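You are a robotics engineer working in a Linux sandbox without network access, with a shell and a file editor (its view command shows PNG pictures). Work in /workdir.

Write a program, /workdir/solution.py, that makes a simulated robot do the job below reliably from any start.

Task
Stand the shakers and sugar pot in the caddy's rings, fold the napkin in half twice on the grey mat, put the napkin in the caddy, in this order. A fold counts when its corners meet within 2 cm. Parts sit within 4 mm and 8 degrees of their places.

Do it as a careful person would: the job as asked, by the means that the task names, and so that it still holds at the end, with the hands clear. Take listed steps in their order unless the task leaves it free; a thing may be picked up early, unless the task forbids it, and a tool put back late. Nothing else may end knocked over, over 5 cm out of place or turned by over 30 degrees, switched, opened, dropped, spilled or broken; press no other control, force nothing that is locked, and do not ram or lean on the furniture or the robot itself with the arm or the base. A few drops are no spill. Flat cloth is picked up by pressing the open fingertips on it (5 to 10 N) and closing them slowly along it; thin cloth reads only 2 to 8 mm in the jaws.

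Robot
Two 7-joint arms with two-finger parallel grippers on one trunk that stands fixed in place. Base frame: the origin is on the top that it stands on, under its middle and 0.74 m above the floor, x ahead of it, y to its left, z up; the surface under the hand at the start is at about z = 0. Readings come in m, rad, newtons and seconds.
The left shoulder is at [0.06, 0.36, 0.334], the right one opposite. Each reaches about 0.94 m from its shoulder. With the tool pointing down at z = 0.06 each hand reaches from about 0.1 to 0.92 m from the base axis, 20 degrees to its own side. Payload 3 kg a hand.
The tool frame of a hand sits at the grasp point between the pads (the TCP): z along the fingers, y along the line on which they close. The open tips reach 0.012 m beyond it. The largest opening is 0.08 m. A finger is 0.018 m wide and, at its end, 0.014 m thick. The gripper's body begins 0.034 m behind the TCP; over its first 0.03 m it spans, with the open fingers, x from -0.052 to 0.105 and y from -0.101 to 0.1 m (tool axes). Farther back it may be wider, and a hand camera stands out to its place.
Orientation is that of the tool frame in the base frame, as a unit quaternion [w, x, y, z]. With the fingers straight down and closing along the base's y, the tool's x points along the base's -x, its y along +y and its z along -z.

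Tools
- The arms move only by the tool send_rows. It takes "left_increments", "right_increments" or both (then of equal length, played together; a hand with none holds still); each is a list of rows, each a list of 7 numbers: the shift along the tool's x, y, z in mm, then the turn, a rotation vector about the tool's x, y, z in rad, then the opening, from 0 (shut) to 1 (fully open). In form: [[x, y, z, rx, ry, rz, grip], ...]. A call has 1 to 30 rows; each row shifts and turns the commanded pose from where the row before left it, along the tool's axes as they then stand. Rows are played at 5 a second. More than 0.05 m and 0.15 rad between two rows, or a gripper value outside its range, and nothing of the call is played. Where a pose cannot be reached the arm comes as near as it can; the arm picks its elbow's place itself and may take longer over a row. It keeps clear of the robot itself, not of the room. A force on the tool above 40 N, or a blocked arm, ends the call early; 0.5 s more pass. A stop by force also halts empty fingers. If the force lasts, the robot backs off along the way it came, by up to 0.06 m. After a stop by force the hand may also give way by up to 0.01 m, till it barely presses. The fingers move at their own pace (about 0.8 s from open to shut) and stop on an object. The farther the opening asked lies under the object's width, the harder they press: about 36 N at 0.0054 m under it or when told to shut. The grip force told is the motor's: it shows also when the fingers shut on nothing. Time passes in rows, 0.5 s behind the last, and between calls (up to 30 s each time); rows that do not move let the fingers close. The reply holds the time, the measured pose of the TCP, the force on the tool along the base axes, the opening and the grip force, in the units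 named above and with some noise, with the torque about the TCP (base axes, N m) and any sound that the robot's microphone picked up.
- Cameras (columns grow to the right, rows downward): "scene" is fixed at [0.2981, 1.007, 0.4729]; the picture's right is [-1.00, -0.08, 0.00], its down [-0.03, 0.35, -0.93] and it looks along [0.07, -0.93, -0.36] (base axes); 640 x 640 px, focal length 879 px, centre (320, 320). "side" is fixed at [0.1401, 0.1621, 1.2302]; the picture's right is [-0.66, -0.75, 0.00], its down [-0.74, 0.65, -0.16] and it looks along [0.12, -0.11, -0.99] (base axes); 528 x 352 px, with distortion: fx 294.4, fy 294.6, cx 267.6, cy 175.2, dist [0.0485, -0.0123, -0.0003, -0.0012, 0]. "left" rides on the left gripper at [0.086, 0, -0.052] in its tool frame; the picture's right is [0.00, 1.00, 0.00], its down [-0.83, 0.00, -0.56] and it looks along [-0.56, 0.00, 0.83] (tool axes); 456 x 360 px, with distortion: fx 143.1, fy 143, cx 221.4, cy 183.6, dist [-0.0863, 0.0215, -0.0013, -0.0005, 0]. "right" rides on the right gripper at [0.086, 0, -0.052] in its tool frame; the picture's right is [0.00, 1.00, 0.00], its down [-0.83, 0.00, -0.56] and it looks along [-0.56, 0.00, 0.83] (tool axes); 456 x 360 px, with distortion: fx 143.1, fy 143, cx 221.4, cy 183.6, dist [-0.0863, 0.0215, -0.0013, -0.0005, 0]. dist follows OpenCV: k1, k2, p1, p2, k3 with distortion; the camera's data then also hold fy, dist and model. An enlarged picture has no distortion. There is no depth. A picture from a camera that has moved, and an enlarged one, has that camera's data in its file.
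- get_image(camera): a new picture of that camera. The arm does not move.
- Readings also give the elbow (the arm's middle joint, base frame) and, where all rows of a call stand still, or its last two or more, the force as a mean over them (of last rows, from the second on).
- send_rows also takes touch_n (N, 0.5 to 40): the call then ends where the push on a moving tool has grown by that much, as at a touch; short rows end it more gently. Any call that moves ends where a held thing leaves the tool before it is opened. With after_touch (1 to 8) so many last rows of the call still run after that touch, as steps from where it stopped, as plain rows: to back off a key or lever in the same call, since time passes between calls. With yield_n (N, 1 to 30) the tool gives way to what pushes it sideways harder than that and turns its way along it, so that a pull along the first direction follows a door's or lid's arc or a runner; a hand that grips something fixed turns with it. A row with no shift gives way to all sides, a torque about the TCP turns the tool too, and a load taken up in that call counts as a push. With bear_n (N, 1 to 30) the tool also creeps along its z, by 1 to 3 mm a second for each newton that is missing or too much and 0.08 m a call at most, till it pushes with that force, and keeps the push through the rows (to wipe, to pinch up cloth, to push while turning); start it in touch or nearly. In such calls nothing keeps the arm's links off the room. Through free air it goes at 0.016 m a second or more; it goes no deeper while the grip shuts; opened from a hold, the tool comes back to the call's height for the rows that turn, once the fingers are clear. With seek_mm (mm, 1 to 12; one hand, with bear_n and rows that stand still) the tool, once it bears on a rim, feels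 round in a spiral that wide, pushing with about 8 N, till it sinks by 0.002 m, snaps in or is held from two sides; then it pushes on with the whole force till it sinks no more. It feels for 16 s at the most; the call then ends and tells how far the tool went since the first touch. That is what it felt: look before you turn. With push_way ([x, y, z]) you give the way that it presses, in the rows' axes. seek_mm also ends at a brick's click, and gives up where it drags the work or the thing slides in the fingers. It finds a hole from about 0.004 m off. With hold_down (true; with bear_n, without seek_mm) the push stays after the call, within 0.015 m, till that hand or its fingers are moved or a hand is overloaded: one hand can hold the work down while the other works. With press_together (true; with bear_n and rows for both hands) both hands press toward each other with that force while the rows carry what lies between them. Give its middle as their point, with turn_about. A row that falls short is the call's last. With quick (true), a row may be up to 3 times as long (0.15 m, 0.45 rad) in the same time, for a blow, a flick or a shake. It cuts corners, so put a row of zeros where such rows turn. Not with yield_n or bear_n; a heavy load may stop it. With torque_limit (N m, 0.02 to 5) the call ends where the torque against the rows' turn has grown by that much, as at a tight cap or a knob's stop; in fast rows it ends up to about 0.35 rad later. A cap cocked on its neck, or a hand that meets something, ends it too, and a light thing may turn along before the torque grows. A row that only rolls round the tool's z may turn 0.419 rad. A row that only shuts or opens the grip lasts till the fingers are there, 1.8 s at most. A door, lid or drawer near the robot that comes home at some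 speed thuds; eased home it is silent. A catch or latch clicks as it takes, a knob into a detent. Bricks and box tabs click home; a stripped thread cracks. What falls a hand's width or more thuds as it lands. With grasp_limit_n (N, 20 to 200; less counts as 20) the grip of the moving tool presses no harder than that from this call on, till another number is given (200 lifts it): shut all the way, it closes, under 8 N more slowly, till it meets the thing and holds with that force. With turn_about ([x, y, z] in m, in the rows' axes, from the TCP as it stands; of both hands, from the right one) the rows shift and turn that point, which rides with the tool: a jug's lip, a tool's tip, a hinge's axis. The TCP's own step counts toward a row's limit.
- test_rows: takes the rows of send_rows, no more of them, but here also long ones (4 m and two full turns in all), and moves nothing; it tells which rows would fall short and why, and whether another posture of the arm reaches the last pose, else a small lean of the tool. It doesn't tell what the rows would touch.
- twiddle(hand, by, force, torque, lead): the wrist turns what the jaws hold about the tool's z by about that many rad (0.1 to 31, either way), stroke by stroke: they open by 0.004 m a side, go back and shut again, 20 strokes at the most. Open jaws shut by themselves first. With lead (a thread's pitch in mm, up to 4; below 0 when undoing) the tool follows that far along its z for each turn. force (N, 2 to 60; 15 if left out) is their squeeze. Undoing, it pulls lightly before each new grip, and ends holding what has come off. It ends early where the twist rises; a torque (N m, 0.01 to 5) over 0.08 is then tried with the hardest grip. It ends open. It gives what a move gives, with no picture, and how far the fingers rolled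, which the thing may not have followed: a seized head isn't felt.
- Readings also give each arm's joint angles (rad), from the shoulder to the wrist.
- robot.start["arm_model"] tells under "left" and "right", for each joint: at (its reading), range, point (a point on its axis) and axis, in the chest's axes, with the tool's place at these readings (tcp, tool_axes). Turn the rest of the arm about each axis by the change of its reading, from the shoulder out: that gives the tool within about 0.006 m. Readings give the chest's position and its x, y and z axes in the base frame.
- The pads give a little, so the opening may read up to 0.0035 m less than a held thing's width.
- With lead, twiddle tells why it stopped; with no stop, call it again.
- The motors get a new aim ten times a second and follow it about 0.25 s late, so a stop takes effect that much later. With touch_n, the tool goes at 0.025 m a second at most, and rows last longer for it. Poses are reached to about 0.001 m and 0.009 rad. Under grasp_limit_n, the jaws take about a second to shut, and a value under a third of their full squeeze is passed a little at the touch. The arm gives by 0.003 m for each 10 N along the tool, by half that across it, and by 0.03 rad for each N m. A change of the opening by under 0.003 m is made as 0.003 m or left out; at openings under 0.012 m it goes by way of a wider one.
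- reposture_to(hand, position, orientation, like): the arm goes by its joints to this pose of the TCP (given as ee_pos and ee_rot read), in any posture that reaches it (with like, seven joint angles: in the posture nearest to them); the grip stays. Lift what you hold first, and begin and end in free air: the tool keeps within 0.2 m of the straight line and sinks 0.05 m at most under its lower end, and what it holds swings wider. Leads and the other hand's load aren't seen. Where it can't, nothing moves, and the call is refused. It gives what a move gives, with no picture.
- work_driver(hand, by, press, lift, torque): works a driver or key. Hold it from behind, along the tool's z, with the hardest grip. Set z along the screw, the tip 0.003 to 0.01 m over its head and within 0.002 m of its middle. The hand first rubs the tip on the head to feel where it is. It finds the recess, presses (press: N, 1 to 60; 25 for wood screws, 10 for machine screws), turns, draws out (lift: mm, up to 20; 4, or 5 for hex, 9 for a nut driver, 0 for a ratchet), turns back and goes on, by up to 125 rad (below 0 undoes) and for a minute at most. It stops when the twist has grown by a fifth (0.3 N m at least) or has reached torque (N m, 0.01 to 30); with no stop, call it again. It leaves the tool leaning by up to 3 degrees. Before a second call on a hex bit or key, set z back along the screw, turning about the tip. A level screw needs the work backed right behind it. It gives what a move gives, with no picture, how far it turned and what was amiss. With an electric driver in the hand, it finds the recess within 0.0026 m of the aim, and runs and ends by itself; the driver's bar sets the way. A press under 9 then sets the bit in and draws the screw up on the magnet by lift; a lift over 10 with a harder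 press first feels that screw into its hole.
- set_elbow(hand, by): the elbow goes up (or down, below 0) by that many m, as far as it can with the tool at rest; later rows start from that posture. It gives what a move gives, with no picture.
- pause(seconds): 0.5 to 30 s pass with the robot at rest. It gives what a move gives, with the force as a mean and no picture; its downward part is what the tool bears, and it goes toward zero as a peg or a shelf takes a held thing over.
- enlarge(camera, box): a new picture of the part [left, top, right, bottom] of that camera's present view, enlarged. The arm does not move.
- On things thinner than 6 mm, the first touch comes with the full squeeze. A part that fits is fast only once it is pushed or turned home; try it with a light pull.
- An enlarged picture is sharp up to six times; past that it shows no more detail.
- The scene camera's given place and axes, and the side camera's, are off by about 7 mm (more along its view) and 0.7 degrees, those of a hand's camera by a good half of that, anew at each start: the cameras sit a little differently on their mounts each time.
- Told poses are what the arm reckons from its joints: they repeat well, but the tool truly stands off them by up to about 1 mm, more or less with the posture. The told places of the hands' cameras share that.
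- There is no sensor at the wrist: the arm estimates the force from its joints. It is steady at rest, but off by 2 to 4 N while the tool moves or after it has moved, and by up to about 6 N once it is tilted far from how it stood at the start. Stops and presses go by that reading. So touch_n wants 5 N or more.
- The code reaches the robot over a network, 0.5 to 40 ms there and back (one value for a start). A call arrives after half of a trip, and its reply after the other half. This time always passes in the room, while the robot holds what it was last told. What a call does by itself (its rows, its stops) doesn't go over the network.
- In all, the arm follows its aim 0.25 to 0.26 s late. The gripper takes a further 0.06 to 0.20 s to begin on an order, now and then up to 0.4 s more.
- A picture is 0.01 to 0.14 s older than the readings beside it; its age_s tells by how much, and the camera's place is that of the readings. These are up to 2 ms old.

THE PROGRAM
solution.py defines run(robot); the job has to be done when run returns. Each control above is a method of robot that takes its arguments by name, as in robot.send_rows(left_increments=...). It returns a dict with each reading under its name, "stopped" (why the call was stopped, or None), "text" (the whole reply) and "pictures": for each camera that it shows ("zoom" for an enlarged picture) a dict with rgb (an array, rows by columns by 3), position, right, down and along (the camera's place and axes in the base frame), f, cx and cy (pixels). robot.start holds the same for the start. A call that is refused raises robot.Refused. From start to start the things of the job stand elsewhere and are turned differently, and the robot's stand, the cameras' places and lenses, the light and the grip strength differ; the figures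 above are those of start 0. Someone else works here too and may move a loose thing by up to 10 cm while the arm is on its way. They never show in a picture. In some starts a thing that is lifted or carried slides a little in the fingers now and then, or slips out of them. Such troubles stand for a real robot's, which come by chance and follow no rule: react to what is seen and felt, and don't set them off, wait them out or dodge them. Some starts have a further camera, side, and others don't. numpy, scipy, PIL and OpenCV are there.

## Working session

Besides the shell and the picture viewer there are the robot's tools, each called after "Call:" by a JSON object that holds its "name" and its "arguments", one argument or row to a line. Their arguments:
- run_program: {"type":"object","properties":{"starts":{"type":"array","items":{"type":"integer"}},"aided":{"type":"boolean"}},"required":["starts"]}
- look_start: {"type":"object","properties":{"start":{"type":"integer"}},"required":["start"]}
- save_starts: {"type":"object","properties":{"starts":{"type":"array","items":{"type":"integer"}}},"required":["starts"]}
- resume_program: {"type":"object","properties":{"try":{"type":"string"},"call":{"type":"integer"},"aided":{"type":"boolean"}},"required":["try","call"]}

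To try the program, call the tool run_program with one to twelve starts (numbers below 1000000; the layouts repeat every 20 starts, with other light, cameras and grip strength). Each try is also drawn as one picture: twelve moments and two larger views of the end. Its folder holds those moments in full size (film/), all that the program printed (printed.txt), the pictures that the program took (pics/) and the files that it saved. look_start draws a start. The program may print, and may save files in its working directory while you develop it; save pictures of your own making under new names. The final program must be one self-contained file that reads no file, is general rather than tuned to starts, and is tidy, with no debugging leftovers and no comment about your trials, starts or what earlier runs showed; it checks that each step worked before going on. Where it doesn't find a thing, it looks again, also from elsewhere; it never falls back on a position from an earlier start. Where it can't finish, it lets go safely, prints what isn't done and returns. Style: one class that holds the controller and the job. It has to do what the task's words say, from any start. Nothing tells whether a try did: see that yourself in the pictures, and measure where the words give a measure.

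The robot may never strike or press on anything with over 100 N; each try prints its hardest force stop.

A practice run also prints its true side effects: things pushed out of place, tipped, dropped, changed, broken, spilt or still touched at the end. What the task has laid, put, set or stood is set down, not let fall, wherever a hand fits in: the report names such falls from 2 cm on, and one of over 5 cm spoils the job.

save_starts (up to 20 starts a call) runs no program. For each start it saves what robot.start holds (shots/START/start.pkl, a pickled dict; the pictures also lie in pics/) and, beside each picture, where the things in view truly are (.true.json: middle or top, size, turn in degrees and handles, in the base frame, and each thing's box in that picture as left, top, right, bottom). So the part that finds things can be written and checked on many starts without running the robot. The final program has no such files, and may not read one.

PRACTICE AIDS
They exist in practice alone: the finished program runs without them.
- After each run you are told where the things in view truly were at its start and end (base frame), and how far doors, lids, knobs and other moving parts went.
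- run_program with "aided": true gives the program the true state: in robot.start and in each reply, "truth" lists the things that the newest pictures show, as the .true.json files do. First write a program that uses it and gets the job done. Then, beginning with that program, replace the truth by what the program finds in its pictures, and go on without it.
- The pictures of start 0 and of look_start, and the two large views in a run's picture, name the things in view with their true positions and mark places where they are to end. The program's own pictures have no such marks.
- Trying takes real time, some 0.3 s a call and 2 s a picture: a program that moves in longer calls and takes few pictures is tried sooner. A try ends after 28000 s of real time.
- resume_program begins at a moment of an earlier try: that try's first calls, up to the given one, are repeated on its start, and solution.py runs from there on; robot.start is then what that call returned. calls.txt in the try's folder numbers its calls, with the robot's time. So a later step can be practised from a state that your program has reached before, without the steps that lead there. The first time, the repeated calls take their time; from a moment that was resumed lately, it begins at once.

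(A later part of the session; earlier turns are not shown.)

```bash
cd /workdir && cat src/60_ctrl.py src/40_napkin.py && cat e.py
```

```text
class CaddyJob:
    """The controller of the two arms and their cameras, and the steps of the job."""

    def __init__(self, robot):
        self.robot = robot
        self.reading = start = robot.start
        self.opening = {hand: FULL_OPENING for hand in HANDS}
        self.shoulder = {hand: np.add(start["arm_model"][hand]["point"][0], start["chest position"]) for hand in HANDS}
        self.lens = {hand: (start["pictures"][hand], *self.pose(hand)) for hand in HANDS}
        self.mount = {hand: np.zeros(6) for hand in HANDS}
        self.mat = self.caddy = self.napkin = None
        self.loose, self.held = [], []
        self.filled = set()
        self.folds = 0
        self.tried, self.stretched = [], False

    # ------------------------------------------------------------ moving

    def position(self, hand):
        return np.array(self.reading[hand + "_ee_pos"])

    def rotation(self, hand):
        return Rotation.from_quat(np.roll(self.reading[hand + "_ee_rot"], -1))

    def width(self, hand):
        return self.reading[hand + "_grip_width"]

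    def bearing(self, hand, place):
        """The direction in which a place lies from the hand's shoulder."""
        return heading(place[:2] - self.shoulder[hand][:2])

    def wrist_turn(self, hand, place, yaw):
        """How far the wrist is turned from the middle of its range with the hand's back facing yaw."""
        return wrap(yaw - self.bearing(hand, place) - WRIST_MIDDLE[hand])

    def reaches(self, hand, position, rotation):
        """A quick estimate of whether the arm can take a pose."""
        wrist = backed_off(position, rotation, 0.207) - self.shoulder[hand]
        turn = self.wrist_turn(hand, position, yaw_of(rotation))
        return length(wrist) < 0.79 and length(wrist[:2]) > 0.33 and abs(turn) < WRIST_RANGE

    def rows_for(self, paths, step, turn):
        """Rows that take hands together through waypoints (position, rotation, opening), and where each row ends.

        None keeps a part of a waypoint as it was.
        """
        now = {hand: (*self.pose(hand), self.opening[hand]) for hand in paths}
        rows, places = ({hand: [] for hand in paths} for _ in range(2))
        for leg in zip(*paths.values()):
            goal = {hand: [old if new is None else new for old, new in zip(now[hand], (*point, None, None))]
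                    for hand, point in zip(paths, leg)}
            shift = {hand: goal[hand][0] - now[hand][0] for hand in paths}
            swing = {hand: (now[hand][1].inv() * goal[hand][1]).as_rotvec() for hand in paths}
            count = int(np.ceil(max(max(length(shift[hand]) / step, length(swing[hand]) / turn, 1) for hand in paths)))
            for hand in paths:
                for k, opening in enumerate(np.linspace(now[hand][2], goal[hand][2], count + 1)[1:]):
                    rotation = now[hand][1] * Rotation.from_rotvec(swing[hand] * k / count)
                    rows[hand].append([*rotation.inv().apply(shift[hand]) * 1000 / count, *swing[hand] / count,
                                       np.clip(opening / FULL_OPENING, 0, 1)])
                    places[hand].append(now[hand][0] + shift[hand] * (k + 1) / count)
            now = goal
        return {hand: np.array(rows[hand]) for hand in paths}, places

    def move(self, paths, step=0.045, turn=0.14, **options):
        """Play waypoints. Returns whether an asked-for touch ended the move; any other stop is an error."""
        rows, places = self.rows_for(paths, step, turn)
        for first in range(0, len(next(iter(rows.values()))), 30):
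            part = {hand: rows[hand][first:first + 30] for hand in paths}
            self.reading = self.robot.send_rows(**{hand + "_increments": part[hand].tolist() for hand in paths},
                                                **options)
            self.opening.update({hand: part[hand][-1, 6] * FULL_OPENING for hand in paths})
            stopped = self.reading["stopped"]
            if stopped and "as was asked" in stopped:
                return True
            if stopped:
                raise RuntimeError(stopped)
            if any(length(self.position(hand) - places[hand][first:first + 30][-1]) > 0.012 for hand in paths):
                raise RuntimeError("an arm fell short of its aim")
        return False

    def route(self, hand, start, end, height):
        """Poses from one to another: up to a height, across with the wrist turning inside its range, and down."""
        shoulder = self.shoulder[hand]
        first, last = (at(position, max(position[2], height)) for position, _ in (start, end))
        yaws = [self.bearing(hand, position) + WRIST_MIDDLE[hand] + self.wrist_turn(hand, position, yaw_of(rotation))
                for position, rotation in (start, end)]
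        leans = [Rotation.from_euler("z", -yaw) * rotation for yaw, (_, rotation) in zip(yaws, (start, end))]
        halfway = Rotation.from_euler("z", np.mean(yaws)) * Rotation.concatenate(leans).mean()
        middle = (first + last) / 2 - shoulder
        middle[:2] *= max(1.0, min(0.42, *(length((p - shoulder)[:2]) for p in (first, last))) / length(middle[:2]))
        return [(first, start[1]), (shoulder + middle, halfway), (last, end[1]), end]

    def pose(self, hand):
        return self.position(hand), self.rotation(hand)

    def travel(self, hand, position, rotation, opening=None, height=CLEAR_HEIGHT, step=0.045):
        up, across, *down = self.route(hand, self.pose(hand), (position, rotation), height)
        self.move({hand: [up, (*across, opening), *down]}, step)

    def lower(self, hand, height, force=6):
        """Go straight down toward a height until the tool or its load touches; whether it did."""
        return self.move({hand: [(at(self.position(hand), height),)]}, touch_n=force)

    def feasible(self, paths):
        rows, _ = self.rows_for(paths, 0.2, 0.6)
        reply = self.robot.test_rows(**{hand + "_increments": rows[hand].tolist() for hand in paths})
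        return "fall short" not in reply["text"]

    def set_opening(self, openings, **options):
        self.move({hand: [(None, None, opening)] * 3 for hand, opening in openings.items()}, **options)

    def attempt(self, action, *arguments, **options):
        """Run a step; whether it went through without trouble."""
        try:
            action(*arguments, **options)
        except (RuntimeError, self.robot.Refused) as trouble:
            print(f"Trouble: {trouble}")
            return False
        return True

    def settle_at(self, hand, position, rotation, opening):
        """Go to a pose in free air and see to it that the elbow stands upright there."""
        there = (length(self.position(hand) - position) < 0.02
                 or self.attempt(self.travel, hand, position, rotation, opening))
        if not there or np.abs(self.reading[hand + "_joint angles"])[[2, 4]].max() > 0.3:
            turn = self.wrist_turn(hand, position, yaw_of(rotation)) + WRIST_MIDDLE[hand]
            mirror = -1.0 if hand == "left" else 1.0
            self.reading = self.robot.reposture_to(
                hand=hand, position=position.tolist(), orientation=np.roll(rotation.as_quat(), 1).tolist(),
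                like=[mirror * self.bearing(hand, position), 0.0, 0.0, 2.4, 0.0, 0.9, -mirror * turn])

    def park(self, hand):
        """Take a hand out of the other's way."""
        outward = 0.6 if hand == "left" else -0.6
        self.settle_at(hand, at(self.shoulder[hand][:2] + 0.38 * direction(outward), 0.3), pointing_down(outward),
                       FULL_OPENING)

    def park_both(self):
        for hand in sorted(HANDS, key=lambda hand: self.position(hand)[1] * (1 if hand == "right" else -1)):
            self.attempt(self.park, hand)

    # ------------------------------------------------------------ looking

    def look(self, hand, centre, half, top=0.0):
        """An enlarged view, by a hand's camera, of the box round a place on the table."""
        picture, position, rotation = self.lens[hand]
        points = np.array([at(centre[:2] + half * np.array([x, y]), z)
                           for x in (-1, 0, 1) for y in (-1, 0, 1) for z in (0.0, top)])
        as_at_start = position + (rotation * self.rotation(hand).inv()).apply(points - self.position(hand))
        lens = make_view(picture)
        rays = np.clip((project(lens, as_at_start) - lens["centre"]) / lens["f"], -2, 2)
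        square = (rays ** 2).sum(1, keepdims=True)
        pixels = lens["centre"] + lens["f"] * rays * (1 + picture["dist"][0] * square + picture["dist"][1] * square ** 2)
        size = np.array(picture["rgb"].shape[1::-1])
        low = np.clip(pixels.min(0), 0, size - 40)
        box = np.r_[low, np.clip(pixels.max(0), low + 40, size)]
        zoom = self.robot.enlarge(camera=hand, box=box.astype(int).tolist())["pictures"]["zoom"]
        return make_view(zoom, self.mount[hand])

    def look_from_above(self, hand, centre, half, shift=(0.05, 0.0), yaw=0.0, pitch=0.3, top=0.0):
        self.travel(hand, at(centre[:2] + np.array(shift), 0.33), pointing_down(yaw, pitch), FULL_OPENING)
        return self.look(hand, centre, half, top)

    def find_workplace(self):
        """Find the mat, and learn from its edges how the hands' cameras sit on their mounts."""
        self.park("left")
        for centre in ((0.4, -0.25), (0.4, -0.05), (0.4, -0.45), (0.35, 0.1)):
            mat = find_mat(self.look_from_above("right", np.array(centre), 0.45))
            if mat is not None:
                break
        else:
            raise RuntimeError("the mat wasn't found")
        pictures = []
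        for hand, shift, yaw, pitch in (("right", (0.1, -0.11), 0.0, 0.45), ("right", (0.1, 0.13), 0.0, 0.35),
                                        ("right", (0.05, 0.08), np.pi / 2, 0.45), ("left", (0.02, 0.23), 0.0, 0.3),
                                        ("left", (0.02, 0.13), -np.pi / 2, 0.3)):
            if hand == "left":
                self.park("right")
            view = self.look_from_above(hand, mat, mat[3:] / 2 + 0.05, shift, yaw, pitch)
            pictures.append((hand, view["picture"]))
        self.mat, self.mount, share = fit_mounts(pictures, mat)
        if share < 0.4:
            raise RuntimeError("the mat's edges weren't seen clearly")
        self.park("left")


# ---------------------------------------------------------------- the napkin

def cloth_mask(view):
    """The pixels that have the napkin's yellow."""
    tint = tints(view, 0.7)
    return (tint[..., 1] > 0.42) & (tint[..., 0] < 0.1 + 0.2 * tint[..., 1])


def hide_caddy(view, mask, caddy):
    """A mask without the pixels that the caddy's rings and walls cover, or their mirror image in its floor."""
    mask, side = np.uint8(mask), 2 * TRAY_HALF + 0.006
    boxes = [(*in_frame(caddy, (-0.145, 0.0)), caddy[2], 0.072, 0.212)]
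    boxes += [(*caddy[:2] + (TRAY_HALF - TRAY_WALL / 2) * direction(angle), angle, TRAY_WALL + 0.006, side)
              for angle in caddy[2] + np.arange(4) * np.pi / 2]
    for box in boxes:
        corners = np.concatenate([at(rectangle(box), z) for z in (2 * CADDY_FLOOR - CADDY_TOP, CADDY_TOP)])
        cv2.fillConvexPoly(mask, cv2.convexHull(np.int32(project(view, corners).round().clip(-5000, 5000))), 0)
    return mask > 0


def outline_of(view, mask, z):
    """The rim of the largest patch of a mask, laid on a level plane: anticlockwise, a point to the millimetre."""
    patch = largest_blob(opened(closed(mask, 1), 1))
    if patch.sum() < 300:
        return None
    fine = cv2.resize(cv2.GaussianBlur(np.float32(patch), (0, 0), 0.7), None, fx=2, fy=2) > 0.5
    rim = max(cv2.findContours(np.uint8(fine), cv2.RETR_EXTERNAL, cv2.CHAIN_APPROX_NONE)[0], key=len)[:, 0]
    rim = on_plane(view, ndimage.gaussian_filter1d(rim / 2 - 0.25, 1.5, axis=0, mode="wrap"), z)
    rim = rim if cv2.contourArea(np.float32(rim), True) > 0 else rim[::-1]
    along = np.r_[0.0, np.cumsum(np.linalg.norm(np.diff(rim, axis=0), axis=1))]
    return np.stack([np.interp(np.arange(0, along[-1], 0.001), along, axis) for axis in rim.T], 1)


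def area_of(outline):
    return cv2.contourArea(np.float32(outline))


def corners_of(outline):
    """The outline's sharp points and blunt extremes, each with its inward direction and how like a corner it is."""
    def bend(span):
        ahead, behind = np.roll(outline, -span, 0) - outline, outline - np.roll(outline, span, 0)
        return wrap(np.arctan2(*ahead.T[::-1]) - np.arctan2(*behind.T[::-1]))

    def leg(index, way):
        points = outline[(index + way * np.arange(4, 26)) % len(outline)]
        return points.mean(0), unit(points[-6:].mean(0) - points[:6].mean(0))

    sharpness = bend(10) + bend(24)
    hull = cv2.convexHull(np.float32(outline))
    corners = []
    for index in np.flatnonzero((sharpness == ndimage.maximum_filter1d(sharpness, 50, mode="wrap")) & (sharpness > 1.3)):
        (a, ahead), (b, behind) = leg(index, 1), leg(index, -1)
        angle = np.arccos(np.clip(ahead @ behind, -1, 1))
        inward, point = unit(ahead + behind), outline[index]
        blunt = 0.01
        if 0.6 < angle < 2.4:
            meet = a + np.linalg.solve(np.array([ahead, -behind]).T, b - a)[0] * ahead
            blunt = length(meet - point)
            point = meet if blunt < 0.004 else point
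        sunk = max(0.0, cv2.pointPolygonTest(hull, tuple(point), True))
        flaws = np.array([(angle - np.pi / 2) / 0.6, (bend(45)[index] - np.pi / 2) / 0.9, blunt / 0.006, sunk / 0.02])
        if flaws @ flaws < 2.0:
            corners.append(Corner(point, inward, np.exp(-flaws @ flaws), index))
    for outward in direction(bounding_box(outline)[2] + np.array([1, 3, 5, 7]) * np.pi / 4):
        index = np.argmax(outline @ outward)
        if all(length(corner.point - outline[index]) > 0.035 for corner in corners):
            corners.append(Corner(outline[index], -outward, 0.0, index))
    return corners


def corner_toward(outline, outward):
    """Where the edges meet at the corner that lies farthest in a direction, whatever the tip itself does."""
    tip = np.argmax(outline @ outward)
    legs = [outline[(tip + way * np.arange(14, 60)) % len(outline)] for way in (1, -1)]
    ways = [unit(leg[-15:].mean(0) - leg[:15].mean(0)) for leg in legs]
    if abs(ways[0] @ ways[1]) > 0.6:
        return outline[tip]
    reach = np.linalg.solve(np.array([ways[0], -ways[1]]).T, legs[1].mean(0) - legs[0].mean(0))[0]
    return legs[0].mean(0) + reach * ways[0]


def quadrangle(outline):
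    """The corners of a folded napkin: near right, far right, far left, near left."""
    angle = bounding_box(outline)[2]
    return np.array([corner_toward(outline, direction(angle + k * np.pi / 4)) for k in (-3, -1, 1, 3)])


def sides_of(points):
    return np.linalg.norm(np.roll(points, -1, 0) - points, axis=1)


def is_flat(corners, share):
    """Whether the napkin lies open, with four good corners, two taut edges and little slack between these."""
    points = np.array([corner.point for corner in sorted(corners, key=lambda c: c.index) if corner.merit > 0.4])
    if share < 0.92 or len(points) != 4:
        return False
    slack = NAPKIN - sides_of(points).reshape(2, 2).min(0)
    return slack.min() < 0.02 and slack.max() < 0.04


def is_folded(outline, folds):
    """Whether an outline is that of the napkin folded in half once or twice, with its corners together."""
    corners = quadrangle(outline)
    excess = sides_of(corners) - NAPKIN * np.array([1 / folds, 0.5] * 2)
    print("shape", folds, (corners * 1000).round().astype(int).tolist(), (excess * 1000).round(), round(area_of(outline) / area_of(corners), 3))  #D
    return -0.03 < excess.min() and excess.max() < 0.025 and abs(area_of(outline) / area_of(corners) - 1) < 0.1


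def edge_offset(view, point, outward, z, reach=0.025):
    """How far beyond a point the cloth ends, over a finger's width; None if it doesn't end within reach."""
    out = np.arange(-reach, reach, 0.0005)
    band = point + out[:, None] * outward + np.linspace(-0.008, 0.008, 9)[:, None, None] * left_of(outward)
    cloth = sample(np.float32(cloth_mask(view)), project(view, at(band, z))) > 0.5
    ends = [out[np.flatnonzero(row)[-1]] for row in cloth if row.any() and not row[-1]]
    return float(np.median(ends)) if len(ends) > 4 else None


def shifted(grip, inward=0.0, along=0.0):
    return grip._replace(place=grip.place + inward * grip.inward + along * grip.along)


def back_to_back(grips):
    """Grips close together, with the hands' backs facing and their wrists leant apart as far as they need."""
    pitch = np.interp(length(grips["right"].place - grips["left"].place), (0.1, 0.16), (0.36, 0.2))
    return {hand: grip._replace(rotation=pointing_down(heading(grip.along), -pitch - more))
            for (hand, grip), more in zip(grips.items(), (0.02, -0.02))}


def far_edge_grips(corners):
    """Grips at the far edge of the halved napkin. Its left end, a loop that stands high, is told from the other corners."""
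    left = corners[1] + corners[3] - corners[0]
    ends = (left + (corners[2] - left) * [0.4, 1.0], corners[1])
    along = unit(ends[1] - ends[0])
    inward = -left_of(along)
    return back_to_back({hand: Grip(end + way * margin * along + DOUBLE_FLAP * inward, inward, way * along, None,
                                    DOUBLE_FLAP, margin, DOUBLE_FLAP + RUN_UP)
                         for hand, end, way, margin in zip(HANDS, ends, (1, -1), DOUBLE_MARGINS)})


def spine_grip(corners):
    """A grip on all layers of the twice folded napkin, at its left edge and toward the second fold."""
    along = unit(corners[2] - corners[3])
    return Grip(corners[2:].mean(0) + SPINE_SHIFT * along - SPINE_FLAP * left_of(along), -left_of(along), along,
                pointing_down(heading(along)), SPINE_FLAP, NAPKIN / 4, SPINE_FLAP + RUN_UP)


def over_edge(grips, ends):
    """The same grips, moved so that the edge which they hold will end on a line between two points."""
    along, (left, right) = unit(ends[1] - ends[0]), grips.values()
    span = min(length(right.place - left.place), length(ends[1] - ends[0]) - left.margin - right.margin)
    middle = np.mean(ends, 0) + (left.margin - right.margin) / 2 * along
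    return {hand: grip._replace(place=middle + way * span / 2 * along + grip.flap * left_of(along),
                                inward=-left_of(along), along=-way * along,
                                rotation=Rotation.from_euler("z", heading(-way * along) - heading(grip.along)) * grip.rotation)
            for (hand, grip), way in zip(grips.items(), (-1, 1))}


def waypoint(grip, ahead, z, opening=0.0, tilt=0.0):
    """The hand some way inward of a grip, with its tips at a height and the inner one higher than the other by tilt."""
    height = TIP_HEIGHT + abs(grip.rotation.apply([0.008, 0.0, 0.0])[2]) + z
    lean = tilt / (max(opening, 0.02) + TIP_THICKNESS)
    return at(grip.place + ahead * grip.inward, height), leaning(grip.rotation, lean, -grip.inward), opening


def astride(grip, layers=1, part=1.0, z=0.0):
    """The waypoint with the inner fingertip pressed on the cloth, and the outer one a part of its gap away."""
    press, tilt = PINCHES[layers]
    return waypoint(grip, -part * grip.gap / 2, z - press, part * grip.gap, tilt)
def until(job, folds):
    for _ in range(7):
        job.last = o = job.see_napkin()
        if job.folds == folds: keep(job); return
        if job.folds: is_folded(o, 1); job.fold_again(quadrangle(o))
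        else: job.fold_once(o)
V = [((.022, -.004), (.008, 0)), ((.024, .003), (.005, -.007))]
STARTS = [0, 2, 3, 4, 5, 6, 7, 8, 9, 10, 11, 13]
@guarded
def run(robot):
    job = begin(robot); v = V[STARTS.index(layout(job)) % len(V)]; print("VAR", v[0][1])
    ALLOWANCES[0].update(left=v[0], right=v[1])
    skip_things(job); until(job, 2); is_folded(job.last, 2); o = job.last
    job.put_in_caddy(quadrangle(o)); o = job.see_napkin(); job.in_caddy(o); keep(job)
```

```bash
cd /workdir && sed -n 170,215p src/80_napkin.py; cat dev.py; ls; cat src/90_run.py
```

```text
    def smooth(self, grips, layers):
        """Pin the cloth with one fingertip, a stroke short of the grips, and stroke it out to them with the other."""
        down = [(-STROKE, LAYER * layers + z, 0.0) for z in (0.035, 0.035, 0.02, 0.008, 0.003)]
        stroke = [(opening / 2 - STROKE, SQUASHED * layers + 0.00025, opening, 0.0055)
                  for opening in (0.0, *np.linspace(0.0, FULL_OPENING, 12), FULL_OPENING)]
        self.attempt(self.carry, grips, down + stroke, 0.02)

    def lay_edge(self, grips):
        """Make the next fold: bring the held edge down on the free one in an arc, and leave it there."""
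        print("w at", *[(shifted(g, g.flap, -g.margin).place * 1000).round() for g in grips.values()])  #D
        layers = 2 * 2 ** self.folds
        grips = {hand: shifted(grip, *ALLOWANCES[self.folds][hand]) for hand, grip in grips.items()}
        self.carry(grips, [(-short, LAYER * layers + z) for short, z in LANDINGS[self.folds]])
        self.folds += 1
        self.drop_edge(grips, layers)

    def lift_hands(self, hands):
        """Lift hands from the cloth; the left one backs out from under the right arm as it rises."""
        ways = {"left": ((0.0, 0.0, 0.035), (0.0, 0.02, 0.06), (0.0, 0.13, 0.17)),
                "right": ((0.0, 0.0, 0.035), (0.0, 0.0, 0.08), (-0.02, 0.0, 0.2))}
        self.move({hand: [(at(self.position(hand)[:2] + (x, y), max(z, self.position(hand)[2])),)
                          for x, y, z in ways[hand]] for hand in hands})

    # ------------------------------------------------------------ spreading the napkin

    def novelty(self, point):
        return -0.35 * sum(length(point - place) < 0.04 for place in self.tried)

    def slide_across(self, corners):
        """Press the shut fingertips on a corner and slide the napkin by it to the other side of the mat."""
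        beside = self.napkin[1] > self.on_mat(0.0, 0.0)[1]
        goals = [self.on_mat(0.535 - self.mat[0], 0.4), self.on_mat(-0.04, 0.42), self.on_mat(0.1, 0.1), self.on_mat(-0.08, 0.08)]
        goal = max(goals, key=lambda place: length(place - self.napkin))
        for corner in sorted(corners, key=lambda c: c.inward @ unit(goal - c.point) - c.merit - self.novelty(c.point)):
            for hand, way in ((hand, way) for hand in HANDS[::-1] for way in ((-1,) if beside else (-1, 1))):
                grip = self.edge_grip(hand, corner, way, (1, -1), margin=SLIDE_MARGIN)
                if grip and self.reaches(hand, at(goal, 0.02), grip.rotation):
                    self.tried.append(corner.point)
                    self.park(OTHER[hand])
                    self.hover({hand: grip})
                    self.bend_wrist(hand)
                    grip = shifted(grip, -0.015)
                    self.carry({hand: grip}, [(0.0, z) for z in (0.06, 0.06, 0.04, 0.02, 0.008, 0.003, 0.0005, 0.0005)], 0.045)
                    way = [grip.place + (goal - grip.place) * [part ** 2, part] for part in np.linspace(0.2, 1, 5)]
                    self.move({hand: [waypoint(grip._replace(place=place), 0.0, 0.0005) for place in way]}, 0.02)
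                    self.napkin, self.tried = goal - 0.2 * unit(goal - grip.place), []


# ================= dev harness
import pickle, time, builtins, traceback, sys
np.set_printoptions(precision=4, suppress=True, linewidth=220)
_LOG = None
_R = None
def print(*a):
    global _LOG
    if _LOG is None: _LOG = open('log.txt', 'w')
    builtins.print('[%d %.0fs]' % (_R.n, _R.t), *a, file=_LOG, flush=True)
def say(*a): builtins.print(*a)
class Proxy:
    def __init__(s, robot):
        global _R
        _R = s; s.r = robot; s.start = robot.start; s.Refused = robot.Refused; s.n = 0; s.t = 0; s.truth = robot.start.get('truth'); s.job = None
    def __getattr__(s, name):
        f = getattr(s.r, name)
        def call(**k):
            r = f(**k); s.n += 1; s.t = r.get('t', s.t)
            if r.get('truth'): s.truth = r['truth']
            if r.get('stopped') and 'limit' in r['stopped']: print('STOP', [(np.round(r[h+'_ft_force']).tolist(), np.round(r[h+'_ee_pos'],3).tolist(), r[h+'_grip_width'], np.round(r[h+'_joint angles'],2).tolist()) for h in HANDS if h in r['stopped']])
            if name != 'test_rows':
                extra = [l for l in r['text'].split('\n') if l and not l.startswith(('left_', 'right_', 'chest', 't:', 'left joints', 'right joints', 'stops so far', 'zoom', 'picture'))]
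                if extra and name not in ('enlarge', 'get_image'): print('   >>', sys._getframe(2).f_code.co_name, ' | '.join(extra)[:230])
            elif 'fall short' in r['text']: print('   test', r['text'][:110])
            for cam, p in r.get('pictures', {}).items():
                j = s.job
                pickle.dump({**p, 'truth': r.get('truth'), 'hand': k.get('camera'), 'mount': j.mount.get(k.get('camera'), np.zeros(6)), 'mat': j.mat, 'caddy': j.caddy,
                             'poses': {h: (j.position(h), j.rotation(h).as_matrix(), j.width(h)) for h in HANDS}}, open('p%03d.pkl' % s.n, 'wb'))
                print('   pic', k.get('camera'), sys._getframe(2).f_code.co_name, sys._getframe(1).f_code.co_name)
            return r
        return call
def begin(robot, state=None):
    """state: folder of an earlier try, when resuming"""
    P = Proxy(robot)
    if state:
        st = pickle.load(open(state + '/state.pkl', 'rb')); P.start = pickle.load(open(state + '/start.pkl', 'rb'))
    job = CaddyJob(P); P.job = job
    if state:
        job.__dict__.update(st); job.reading = P.pause(seconds=0.5)
        job.opening = {h: (job.width(h) if job.width(h) > 0.008 else 0.0) for h in HANDS}
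    pickle.dump({k: v for k, v in P.start.items()}, open('start.pkl', 'wb'))
    return job
def keep(job):
    pickle.dump({k: v for k, v in job.__dict__.items() if k not in ('robot', 'reading', 'opening', 'lens')}, open('state.pkl', 'wb')); print('KEEP')
def guarded(f):
    def run(robot):
        try: f(robot)
        except Exception:
            print(traceback.format_exc()); say('EXC', traceback.format_exc().strip().split('\n')[-1][:110])
    return run
def trueK(job, tag, look=True):
    T = _R.r.get_image(camera='side' if 'side' in _R.start['pictures'] else 'scene').get('truth') if look else _R.truth
    if look: _R.n += 1
    for t in T or []:
        if t['name'] == 'napkin':
            K = np.array(t['own_corners']); g = [round(length(K[i] - K[j]) * 1000) for i, j in ((0,1),(2,3),(0,3),(1,2),(0,2),(1,3))]
            print('K', tag, (K * 1000).round().astype(int).tolist(), 'open', t['lies_open'], 'top', t['top_z'], 'gaps', g); return K
def skip_things(job):
    job.find_workplace(); job.locate_caddy(); job.filled = {0, 1, 2}
def snap(job, point, half, cam='scene'):
    v = make_view(_R.start['pictures'][cam]); c = project(v, np.array(point, float)); r = v['f'] * half / length(point - v['eye'])
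    size = np.array(v['rgb'].shape[1::-1]); box = np.r_[np.clip(c - r, 0, size - 20), np.clip(c + r, 20, size)]
    job.robot.enlarge(camera=cam, box=box.astype(int).tolist())
def between(job): return (job.position('left') + job.position('right')) / 2
def variant(first):
    import os
    return max(int(d[:3]) for d in os.listdir('/workdir/runs') if d[:3].isdigit() and os.path.exists('/workdir/runs/' + d + '/calls.txt')) + 1 - first
def layout(job):
    import json
    T = [t['centre'][:2] for t in _R.start['truth'] if t['name'] in ('shaker', 'sugar pot')]
    def d(k):
        S = [t['centre'][:2] for f in ('scene', 'left', 'right') for t in json.load(open('/workdir/shots/%d/pics/000_%s.true.json' % (k, f)))['things'] if t['name'] in ('shaker', 'sugar pot')]
        return sum(min(length(np.subtract(a, b)) for b in S) for a in T)
    return min(range(20), key=d)
def both(job, tag, grips):
    for hand in grips: job.look(hand, job.position(hand)[:2], 0.06, 0.02)
    trueK(job, tag, False); print('tcp', [job.position(h).tolist() for h in HANDS])
base.py
cl.py
dev.py
e.py
e106.py
e109.py
e110.py
ed.py
f1.py
f2.py
f3.py
final.py
k4.py
k5.py
k6.py
k7.py
k8.py
kin.py
kl.sh
ks.py
lg.sh
lib.py
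mk.sh
mkfinal.sh
mont.py
mounts018.pkl
nv.py
nv2.py
ortho.py
ov.py
pics
pk.py
pv.py
q1.py
q2.py
q3.py
q4.py
runs
rv.py
s1.py
s10.py
s11.py
s12.py
s13.py
s14.py
s2.py
s3.py
s4.py
s5.py
s6.py
s7.py
s8.py
s9.py
shots
sn.py
solution.py
src
st.py
start0
sv.py
t.py
t_cal.py
v


def run(robot):
    CaddyJob(robot).do()
```

```bash
cd /workdir && python3 s12.py 125 126 2>&1 | head -60; cat s12.py; grep -n "KEEP" runs/126_start2/log.txt runs/126_start4/log.txt runs/126_start8/log.txt; ls runs | tail -30
```

```text
0 n3 F1 14,17 |(-10 -4 1)(-9 2 4)(1 8 9) 18 w30 |(-13 1 0)(-20 11 0)(-13 21 8) 25 |(-13 1 0)(-21 11 0)(-20 18 4) 27
2 n3 F1 11,15 |(-11 -5 0)(-16 0 0)(-9 -2 12) 16 w46 |(-15 0 0)(-19 4 0)(-14 6 12) 19 |(-15 0 0)(-19 3 0)(-9 -2 8) 19
3 n3 F1 12,15 |(-16 -8 0)(-17 -4 1)(-1 -5 5) 17 w34 |(-19 -4 0)(-21 0 1)(-9 2 4) 21 |(-16 -6 0)(-19 0 0)(-2 -2 3) 19
4 n3 F1 13,15 |(-12 -3 0)(-6 -1 1)(2 1 13) 19 w27 |(-14 0 0)(-8 2 1)(0 6 14) 20 |(-22 2 0)(-19 5 1)(-14 8 12) 22
5 n3 F1 17,18 |(-21 1 5)(-39 20 0)(66 162 6) 183 w28 |(-20 -7 11)(-99 39 -16)(-38 198 10) 205 |(-19 11 11)(-104 19 -50)(-23 173 -36) 178
6 n3 F1 13,16 |(-16 0 0)(-6 7 1)(-5 8 10) 16 w34 |(-20 3 0)(-14 18 1)(-12 22 11) 27 |(-20 3 0)(-16 19 1)(-23 24 8) 34
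7 n3 F1 12,17 |(-12 -3 0)(-12 -5 1)(-13 -2 11) 17 w31 |(-12 -2 0)(-8 -3 2)(-7 2 13) 14 |(-12 -2 0)(-3 -5 2)(3 -4 13) 19
13 n4
0 - 04: n3 F1 12,15 |(1 -10 0)(-13 7 11)(-8 -8 10) 24 w32 |(-5 -1 0)(-20 15 8)(-11 -1 9) 26
2 03: n3 F1 26,13 |(10 -26 0)(1 -16 11)(121 101 4) 168 w27 |(0 -20 6)(0 -6 16)(132 72 2) 160
3 - 04: n3 F1 15,13 |(1 -15 0)(-3 -6 11)(5 -12 13) 18 w89 |(1 -5 8)(-10 11 10)(-5 13 11) 19
4 03: n3 F1 23,19 |(10 -24 0)(15 -14 11)(128 140 13) 202 w31 |(3 -23 0)(14 -18 13)(157 93 12) 193
5 - 04: n3 F1 15,13 |(1 -19 0)(-17 10 12)(-1 -16 6) 36 w28 |(-3 -5 1)(-21 19 11)(-4 -8 8) 32
6 03: n2 F1 23,14 |(2 -23 0)(-4 -10 13)(8 -21 9) 24 w25 |(4 -2 4)(-8 13 13)(10 12 10) 21
7 - 04: n3 F1 15,11 |(-1 -14 0)(-6 -6 12)(5 -9 13) 16 w31 |(-1 -2 3)(-12 12 10)(6 11 13) 19
8 03: n3 F1 18,19 |(7 -17 0)(-4 1 12)(27 -19 2) 38 w36 |(-23 2 -3)(-37 18 -1)(-6 -7 5) 41
9 - 04: n3 F1 12,15 |(0 -15 0)(-18 -9 13)(-1 -21 10) 23 w30 |(-11 14 0)(-35 22 9)(-21 7 7) 42
10 03: n3 F1 18,19 T |(7 -19 0)(-5 2 0)(16 -20 0) 30 w26 |(-2 7 1)(-21 31 0)(-6 26 4) 37 T1  stopped in row 2 (right hand): the held thing left the tool
11 - 04: n3 F1 13,7 |(-4 -10 0)(-8 -3 11)(-1 -5 14) 15 w36 |(-4 -6 1)(-10 4 9)(-6 3 12) 14
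13 03: n3 F1 24,11 |(6 -24 2)(-7 -14 0)(0 -15 9) 24 w27 |(5 -7 4)(-5 6 0)(7 5 10) 16
# s12.py runs: spread and B,C,D - A at every stage after fold 2
import sys,glob,re,ast,numpy as np
f=lambda v:'(%d %d %d)'%tuple(np.round(v))
for d in sorted(sum([glob.glob(f'/workdir/runs/{a}*') for a in sys.argv[1:] if a[0]!='-'],[]),key=lambda d:(d[:17],int(d.split('start')[1]))):
    L=open(d+'/log.txt').read().split('\n'); E=[]; s=d[23:]; tcp=None
    for l in L:
        m=re.search(r'K (\w+) (\[\[.*\]\])',l)
        if m: E.append((m.group(1),np.array(ast.literal_eval(m.group(2))),tcp))
        elif '] tcp ' in l: tcp=np.array(ast.literal_eval(l.split('tcp ')[1]))*1000
        elif '] VAR' in l: s+=' '+re.sub(r'0\.0|[(), ]+',' ',l.split('VAR')[1]).replace('  ',' ').strip()+':'
        elif 'w pinch' in l: E.append(('w',ast.literal_eval(l.split('pinch ')[1]),0))
        elif 'Trouble' in l: E.append(('T',0,0))
    tags=[e[0] for e in E]; s+=' n%d'%tags.count('seen0')
    if 'seen1' in tags:
        i=len(tags)-1-tags[::-1].index('seen1'); h=max(j for j in range(i) if tags[j]=='held'); K,T=E[h][1:]
        B=np.argmin(np.linalg.norm(K-T[0],axis=1)); C=np.argmin(np.linalg.norm(K-T[1],axis=1)); A,D=sorted(set(range(4))-{B,C},key=lambda j:E[i][1][j,0])[:2]
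        K=E[i][1]; s+=' F1 %d,%d'%(np.linalg.norm(K[B]-K[A]),np.linalg.norm(K[C]-K[D])); on=False
        for t,K,T in E[i+1:]:
            on=on or t=='seen2'
            if t=='T': s+=' T'
            if not on or t=='T': continue
            if t=='w': s+=' w%d'%(K[0]*1e4); continue
            sp=np.linalg.norm(K[:,None]-K,axis=2).max()
            if t=='seen2': s+=' |'+(''.join(f(K[j]-K[A]) for j in (B,C,D)) if '-s' not in sys.argv else '')+' %d'%sp
            elif '-i' in sys.argv: s+=' %s%d'%(t[0],sp)
    tr=[l.split('Trouble:')[1][:60] for l in L if 'Trouble' in l]
    print(s,*(['T%d'%len(tr),tr[-1]] if tr else []))
runs/126_start2/log.txt:19:[37 69s] KEEP
runs/126_start2/log.txt:61:[92 186s] KEEP
runs/126_start2/log.txt:74:[109 226s] KEEP
runs/126_start4/log.txt:19:[37 68s] KEEP
runs/126_start4/log.txt:61:[92 189s] KEEP
runs/126_start4/log.txt:74:[109 230s] KEEP
runs/126_start8/log.txt:19:[37 66s] KEEP
runs/126_start8/log.txt:60:[92 189s] KEEP
runs/126_start8/log.txt:73:[108 227s] KEEP
124_start11
124_start13
124_start2
124_start3
124_start4
124_start5
124_start6
124_start7
124_start8
124_start9
125_start0
125_start13
125_start2
125_start3
125_start4
125_start5
125_start6
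125_start7
126_start0
126_start10
126_start11
126_start13
126_start2
126_start3
126_start4
126_start5
126_start6
126_start7
126_start8
126_start9
```

```bash
cd /workdir && cat runs/126_start2/log.txt | cut -c1-220 | sed -n 1,200p | grep -v "pic " | tail -50; cat mk.sh mkfinal.sh
```

```text
[0 0s] VAR 0.003
[21 37s] K seen0 [[219, 187, 1], [190, 31, 1], [351, 22, 1], [353, 205, 1]] open 0.3 top 0.043 gaps [159, 183, 135, 161, 211, 238]
[21 37s] open 0.29 False [([192, 32], np.float64(0.56)), ([255, 3], np.float64(0.19)), ([383, 29], np.float64(0.53)), ([374, 141], np.float64(0.23)), ([352, 202], np.float64(0.74)), ([198, 202], np.float64(0.23)), ([166,
[28 52s] K seen0 [[263, -95, 4], [270, -420, 1], [529, -431, 1], [538, -118, 1]] open 0.81 top 0.034 gaps [325, 313, 276, 259, 429, 404]
[28 52s] open 0.79 False [([272, -419], np.float64(0.86)), ([566, -420], np.float64(0.83)), ([537, -118], np.float64(0.63)), ([261, -96], np.float64(0.7))]
[36 69s] K seen0 [[246, -72, 1], [271, -412, 1], [527, -396, 1], [575, -84, 1]] open 0.88 top 0.026 gaps [341, 316, 329, 256, 429, 447]
[36 69s] open 0.87 False [([272, -410], np.float64(0.88)), ([565, -389], np.float64(0.91)), ([573, -86], np.float64(0.67)), ([246, -73], np.float64(0.73))]
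[37 69s] KEEP
[40 74s] aim left -0.0004999999999999796 -0.00099999999999998
[41 74s] aim right 0.0030000000000000235 0.002500000000000023
[41 74s] K aimed [[246, -72, 1], [271, -412, 1], [527, -396, 1], [575, -84, 1]] open 0.88 top 0.026 gaps [341, 316, 329, 256, 429, 447]
[41 74s] w aim [247. -74.] [573. -83.]
[42 79s] press [(np.float64(0.013), 6.7, 0.475), (np.float64(0.0135), 5.0, 0.543)]
[43 80s] w pinch [0.0024, 0.0019]
[43 80s] tcp [[0.2867, -0.1096, 0.0243], [0.5376, -0.122, 0.025]]
[44 80s] K held [[248, -100, 18], [270, -411, 1], [527, -396, 1], [567, -99, 17]] open 0.82 top 0.026 gaps [312, 300, 319, 257, 407, 431]
[46 84s]    >> swing stopped in row 1 (left hand): the force on the tool changed by as much as was asked; the commanded pose now lies on the row's line, as far along as the tool got
[46 84s] w span [0.2642 0.0018] [[2.0, -0.2, -0.1], [-3.2, -0.7, -0.7]]
[47 84s] K hung [[253, -25, 361], [276, -45, 52], [559, -16, 46], [583, -13, 366]] open 0.08 top 0.372 gaps [310, 321, 330, 285, 439, 440]
[50 92s] w free left [ 253. -270.] [(array([ 263., -273.]), np.float64(0.91))]
[51 92s] w free right [ 588. -269.] [(array([ 600., -280.]), np.float64(0.74))]
[51 92s] K mid [[254, -82, 113], [266, -280, 1], [600, -277, 9], [581, -75, 112]] open 0.61 top 0.12 gaps [228, 228, 327, 334, 411, 392]
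[51 92s] w at [ 263. -273.] [ 600. -280.]
[54 97s] K laid [[269, -262, 13], [265, -275, 1], [600, -291, 10], [601, -231, 11]] open 0.5 top 0.02 gaps [18, 60, 333, 336, 332, 339]
[69 138s] K seen1 [[278, -297, 5], [269, -272, 1], [600, -284, 10], [607, -272, 9]] open 0.5 top 0.017 gaps [27, 14, 330, 331, 322, 338]
[69 138s] shape 1 [[279, -297], [607, -287], [623, -117], [276, -120]] [-7.  3. 12.  9.] 0.944
[72 144s] aim left 0.0020000000000000226 -0.004499999999999983
[73 144s] aim right 0.0010000000000000217 0.0010000000000000217
[73 144s] K aimed [[278, -297, 5], [269, -272, 1], [600, -284, 10], [607, -272, 9]] open 0.5 top 0.017 gaps [27, 14, 330, 331, 322, 338]
[73 144s] w aim [ 614. -121.] [ 608. -288.]
[74 149s] press [(np.float64(0.0151), 3.6, 0.489), (np.float64(0.016), 6.5, 0.367)]
[75 150s] w pinch [0.0027, 0.0024]
[75 150s] tcp [[0.5779, -0.1421, 0.0271], [0.573, -0.2552, 0.0271]]
[77 150s] K held [[279, -297, 5], [269, -272, 1], [589, -278, 11], [572, -270, 17]] open 0.47 top 0.033 gaps [27, 20, 294, 320, 311, 303]
[79 154s] K mid [[414, -304, 5], [405, -280, 1], [591, -145, 28], [560, -271, 118]] open 0.3 top 0.136 gaps [26, 158, 188, 231, 239, 194]
[79 154s] w at [ 422. -133.] [ 416. -300.]
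[82 159s] K laid [[410, -304, 1], [402, -279, 1], [531, -182, 6], [446, -290, 14]] open 0.25 top 0.041 gaps [26, 138, 41, 161, 172, 47]
[92 186s] K seen2 [[417, -306, 1], [407, -280, 1], [528, -179, 5], [408, -296, 12]] open 0.28 top 0.042 gaps [28, 168, 17, 158, 169, 19]
[92 186s] KEEP
[92 186s] shape 2 [[409, -308], [582, -278], [560, -115], [383, -158]] [  8.  -3.  15. -15.] 1.013
[97 196s] aim4 [[1.0, 8.0], [26.0, -22.0], [-3.0, 1.0], [24.0, 31.0]]
[98 202s] press [(np.float64(0.0142), 6.8, 0.745)]
[99 203s] w pinch [0.0027]
[99 203s] tcp [[0.5076, -0.1757, 0.0242], [0.3736, -0.5744, 0.2999]]
[100 203s] K held [[410, -305, 1], [404, -278, 1], [526, -180, 11], [404, -295, 12]] open 0.22 top 0.044 gaps [28, 168, 16, 157, 171, 20]
[103 212s] K laid [[463, 65, 16], [463, 86, 12], [593, 157, 16], [463, 78, 27]] open 0.22 top 0.046 gaps [21, 153, 17, 148, 159, 17]
[109 226s] K seen2 [[463, 67, 17], [463, 87, 11], [595, 159, 13], [463, 81, 27]] open 0.24 top 0.045 gaps [21, 154, 17, 150, 161, 17]
[109 226s] tray [ 0.5518  0.1394 -0.1206  0.1678  0.1684] 0.10673326773193752 0.21985185574523172
[109 226s] KEEP
cd /workdir; cat src/[0-8]*.py dev.py e.py > solution.py; python3 -c "import ast;ast.parse(open('solution.py').read())"; python3 -m pyflakes solution.py 2>/dev/null | grep -v "imported but\|redefinition" | head
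cd /workdir; cat src/[0-9]*.py | grep -v '#D$' > final.py; cp final.py solution.py; python3 -m pyflakes solution.py; wc -l solution.py; awk 'length>120{print FILENAME": "FNR}' solution.py
```

```bash
cd /workdir && sed -n 66,76p runs/126_start2/calls.txt | cut -c1-160; for d in 126_start2 126_start4 126_start8 126_start10 125_start5; do echo $d; grep -n "K seen1\|w aim\|K held\|w pinch\|press" runs/$d/log.txt | sed -n 5,10p | cut -c1-170; done
```

```text
66 134.1 s send_rows
67 135.4 s reposture_to
68 138.5 s send_rows
69 138.6 s enlarge
70 138.6 s test_rows
71 143.7 s send_rows
72 143.8 s enlarge
73 143.8 s enlarge
74 148.8 s send_rows
75 149.7 s send_rows
76 149.8 s enlarge
126_start2
41:[69 138s] K seen1 [[278, -297, 5], [269, -272, 1], [600, -284, 10], [607, -272, 9]] open 0.5 top 0.017 gaps [27, 14, 330, 331, 322, 338]
48:[73 144s] w aim [ 614. -121.] [ 608. -288.]
49:[74 149s] press [(np.float64(0.0151), 3.6, 0.489), (np.float64(0.016), 6.5, 0.367)]
50:[75 150s] w pinch [0.0027, 0.0024]
54:[77 150s] K held [[279, -297, 5], [269, -272, 1], [589, -278, 11], [572, -270, 17]] open 0.47 top 0.033 gaps [27, 20, 294, 320, 311, 303]
65:[98 202s] press [(np.float64(0.0142), 6.8, 0.745)]
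126_start4
41:[69 141s] K seen1 [[277, -302, 8], [268, -281, 1], [599, -286, 1], [604, -269, 9]] open 0.5 top 0.018 gaps [24, 19, 329, 331, 322, 336]
48:[73 146s] w aim [ 609. -120.] [ 604. -289.]
49:[74 151s] press [(np.float64(0.0156), 5.5, 0.469), (np.float64(0.0157), 7.5, 0.368)]
50:[75 152s] w pinch [0.002, 0.002]
54:[77 152s] K held [[277, -302, 8], [268, -281, 1], [595, -276, 6], [568, -267, 14]] open 0.47 top 0.03 gaps [24, 30, 293, 327, 319, 301]
65:[98 205s] press [(np.float64(0.0145), 9.6, 0.703)]
126_start8
40:[69 140s] K seen1 [[272, -287, 7], [265, -271, 1], [595, -285, 2], [598, -267, 9]] open 0.52 top 0.018 gaps [18, 20, 327, 330, 323, 333]
47:[73 146s] w aim [ 608. -121.] [ 598. -288.]
48:[74 150s] press [(np.float64(0.0161), 5.0, 0.496), (np.float64(0.0154), 7.4, 0.335)]
49:[75 153s] w pinch [0.0018, 0.0021]
53:[77 153s] K held [[272, -287, 7], [265, -271, 1], [565, -271, 22], [563, -260, 15]] open 0.47 top 0.031 gaps [18, 13, 292, 301, 294, 299]
64:[98 205s] press [(np.float64(0.0144), 9.7, 0.728)]
126_start10
41:[68 133s] K seen1 [[275, -293, 8], [269, -277, 1], [600, -281, 1], [602, -263, 8]] open 0.51 top 0.017 gaps [18, 19, 328, 331, 325, 333]
48:[72 138s] w aim [ 609. -116.] [ 602. -285.]
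49:[73 143s] press [(np.float64(0.016), 4.2, 0.511), (np.float64(0.016), 7.7, 0.349)]
52:[74 144s] w pinch [0.0023, 0.0]
54:[75 150s] press [(np.float64(0.0153), 3.3, 0.323)]
55:[76 151s] w pinch [0.0023]
125_start5
39:[68 136s] K seen1 [[252, -284, 9], [267, -289, 1], [600, -272, 1], [583, -273, 8]] open 0.52 top 0.015 gaps [18, 18, 331, 333, 348, 316]
46:[72 141s] w aim [ 596. -115.] [ 597. -277.]
47:[73 146s] press [(np.float64(0.0159), 3.9, 0.422), (np.float64(0.0156), 5.3, 0.323)]
48:[74 147s] w pinch [0.003, 0.002]
50:[75 147s] K held [[258, -288, 8], [273, -292, 1], [601, -257, 2], [563, -236, 28]] open 0.48 top 0.032 gaps [17, 51, 310, 330, 344, 297]
61:[96 201s] press [(np.float64(0.0147), 10.1, 0.761)]
```

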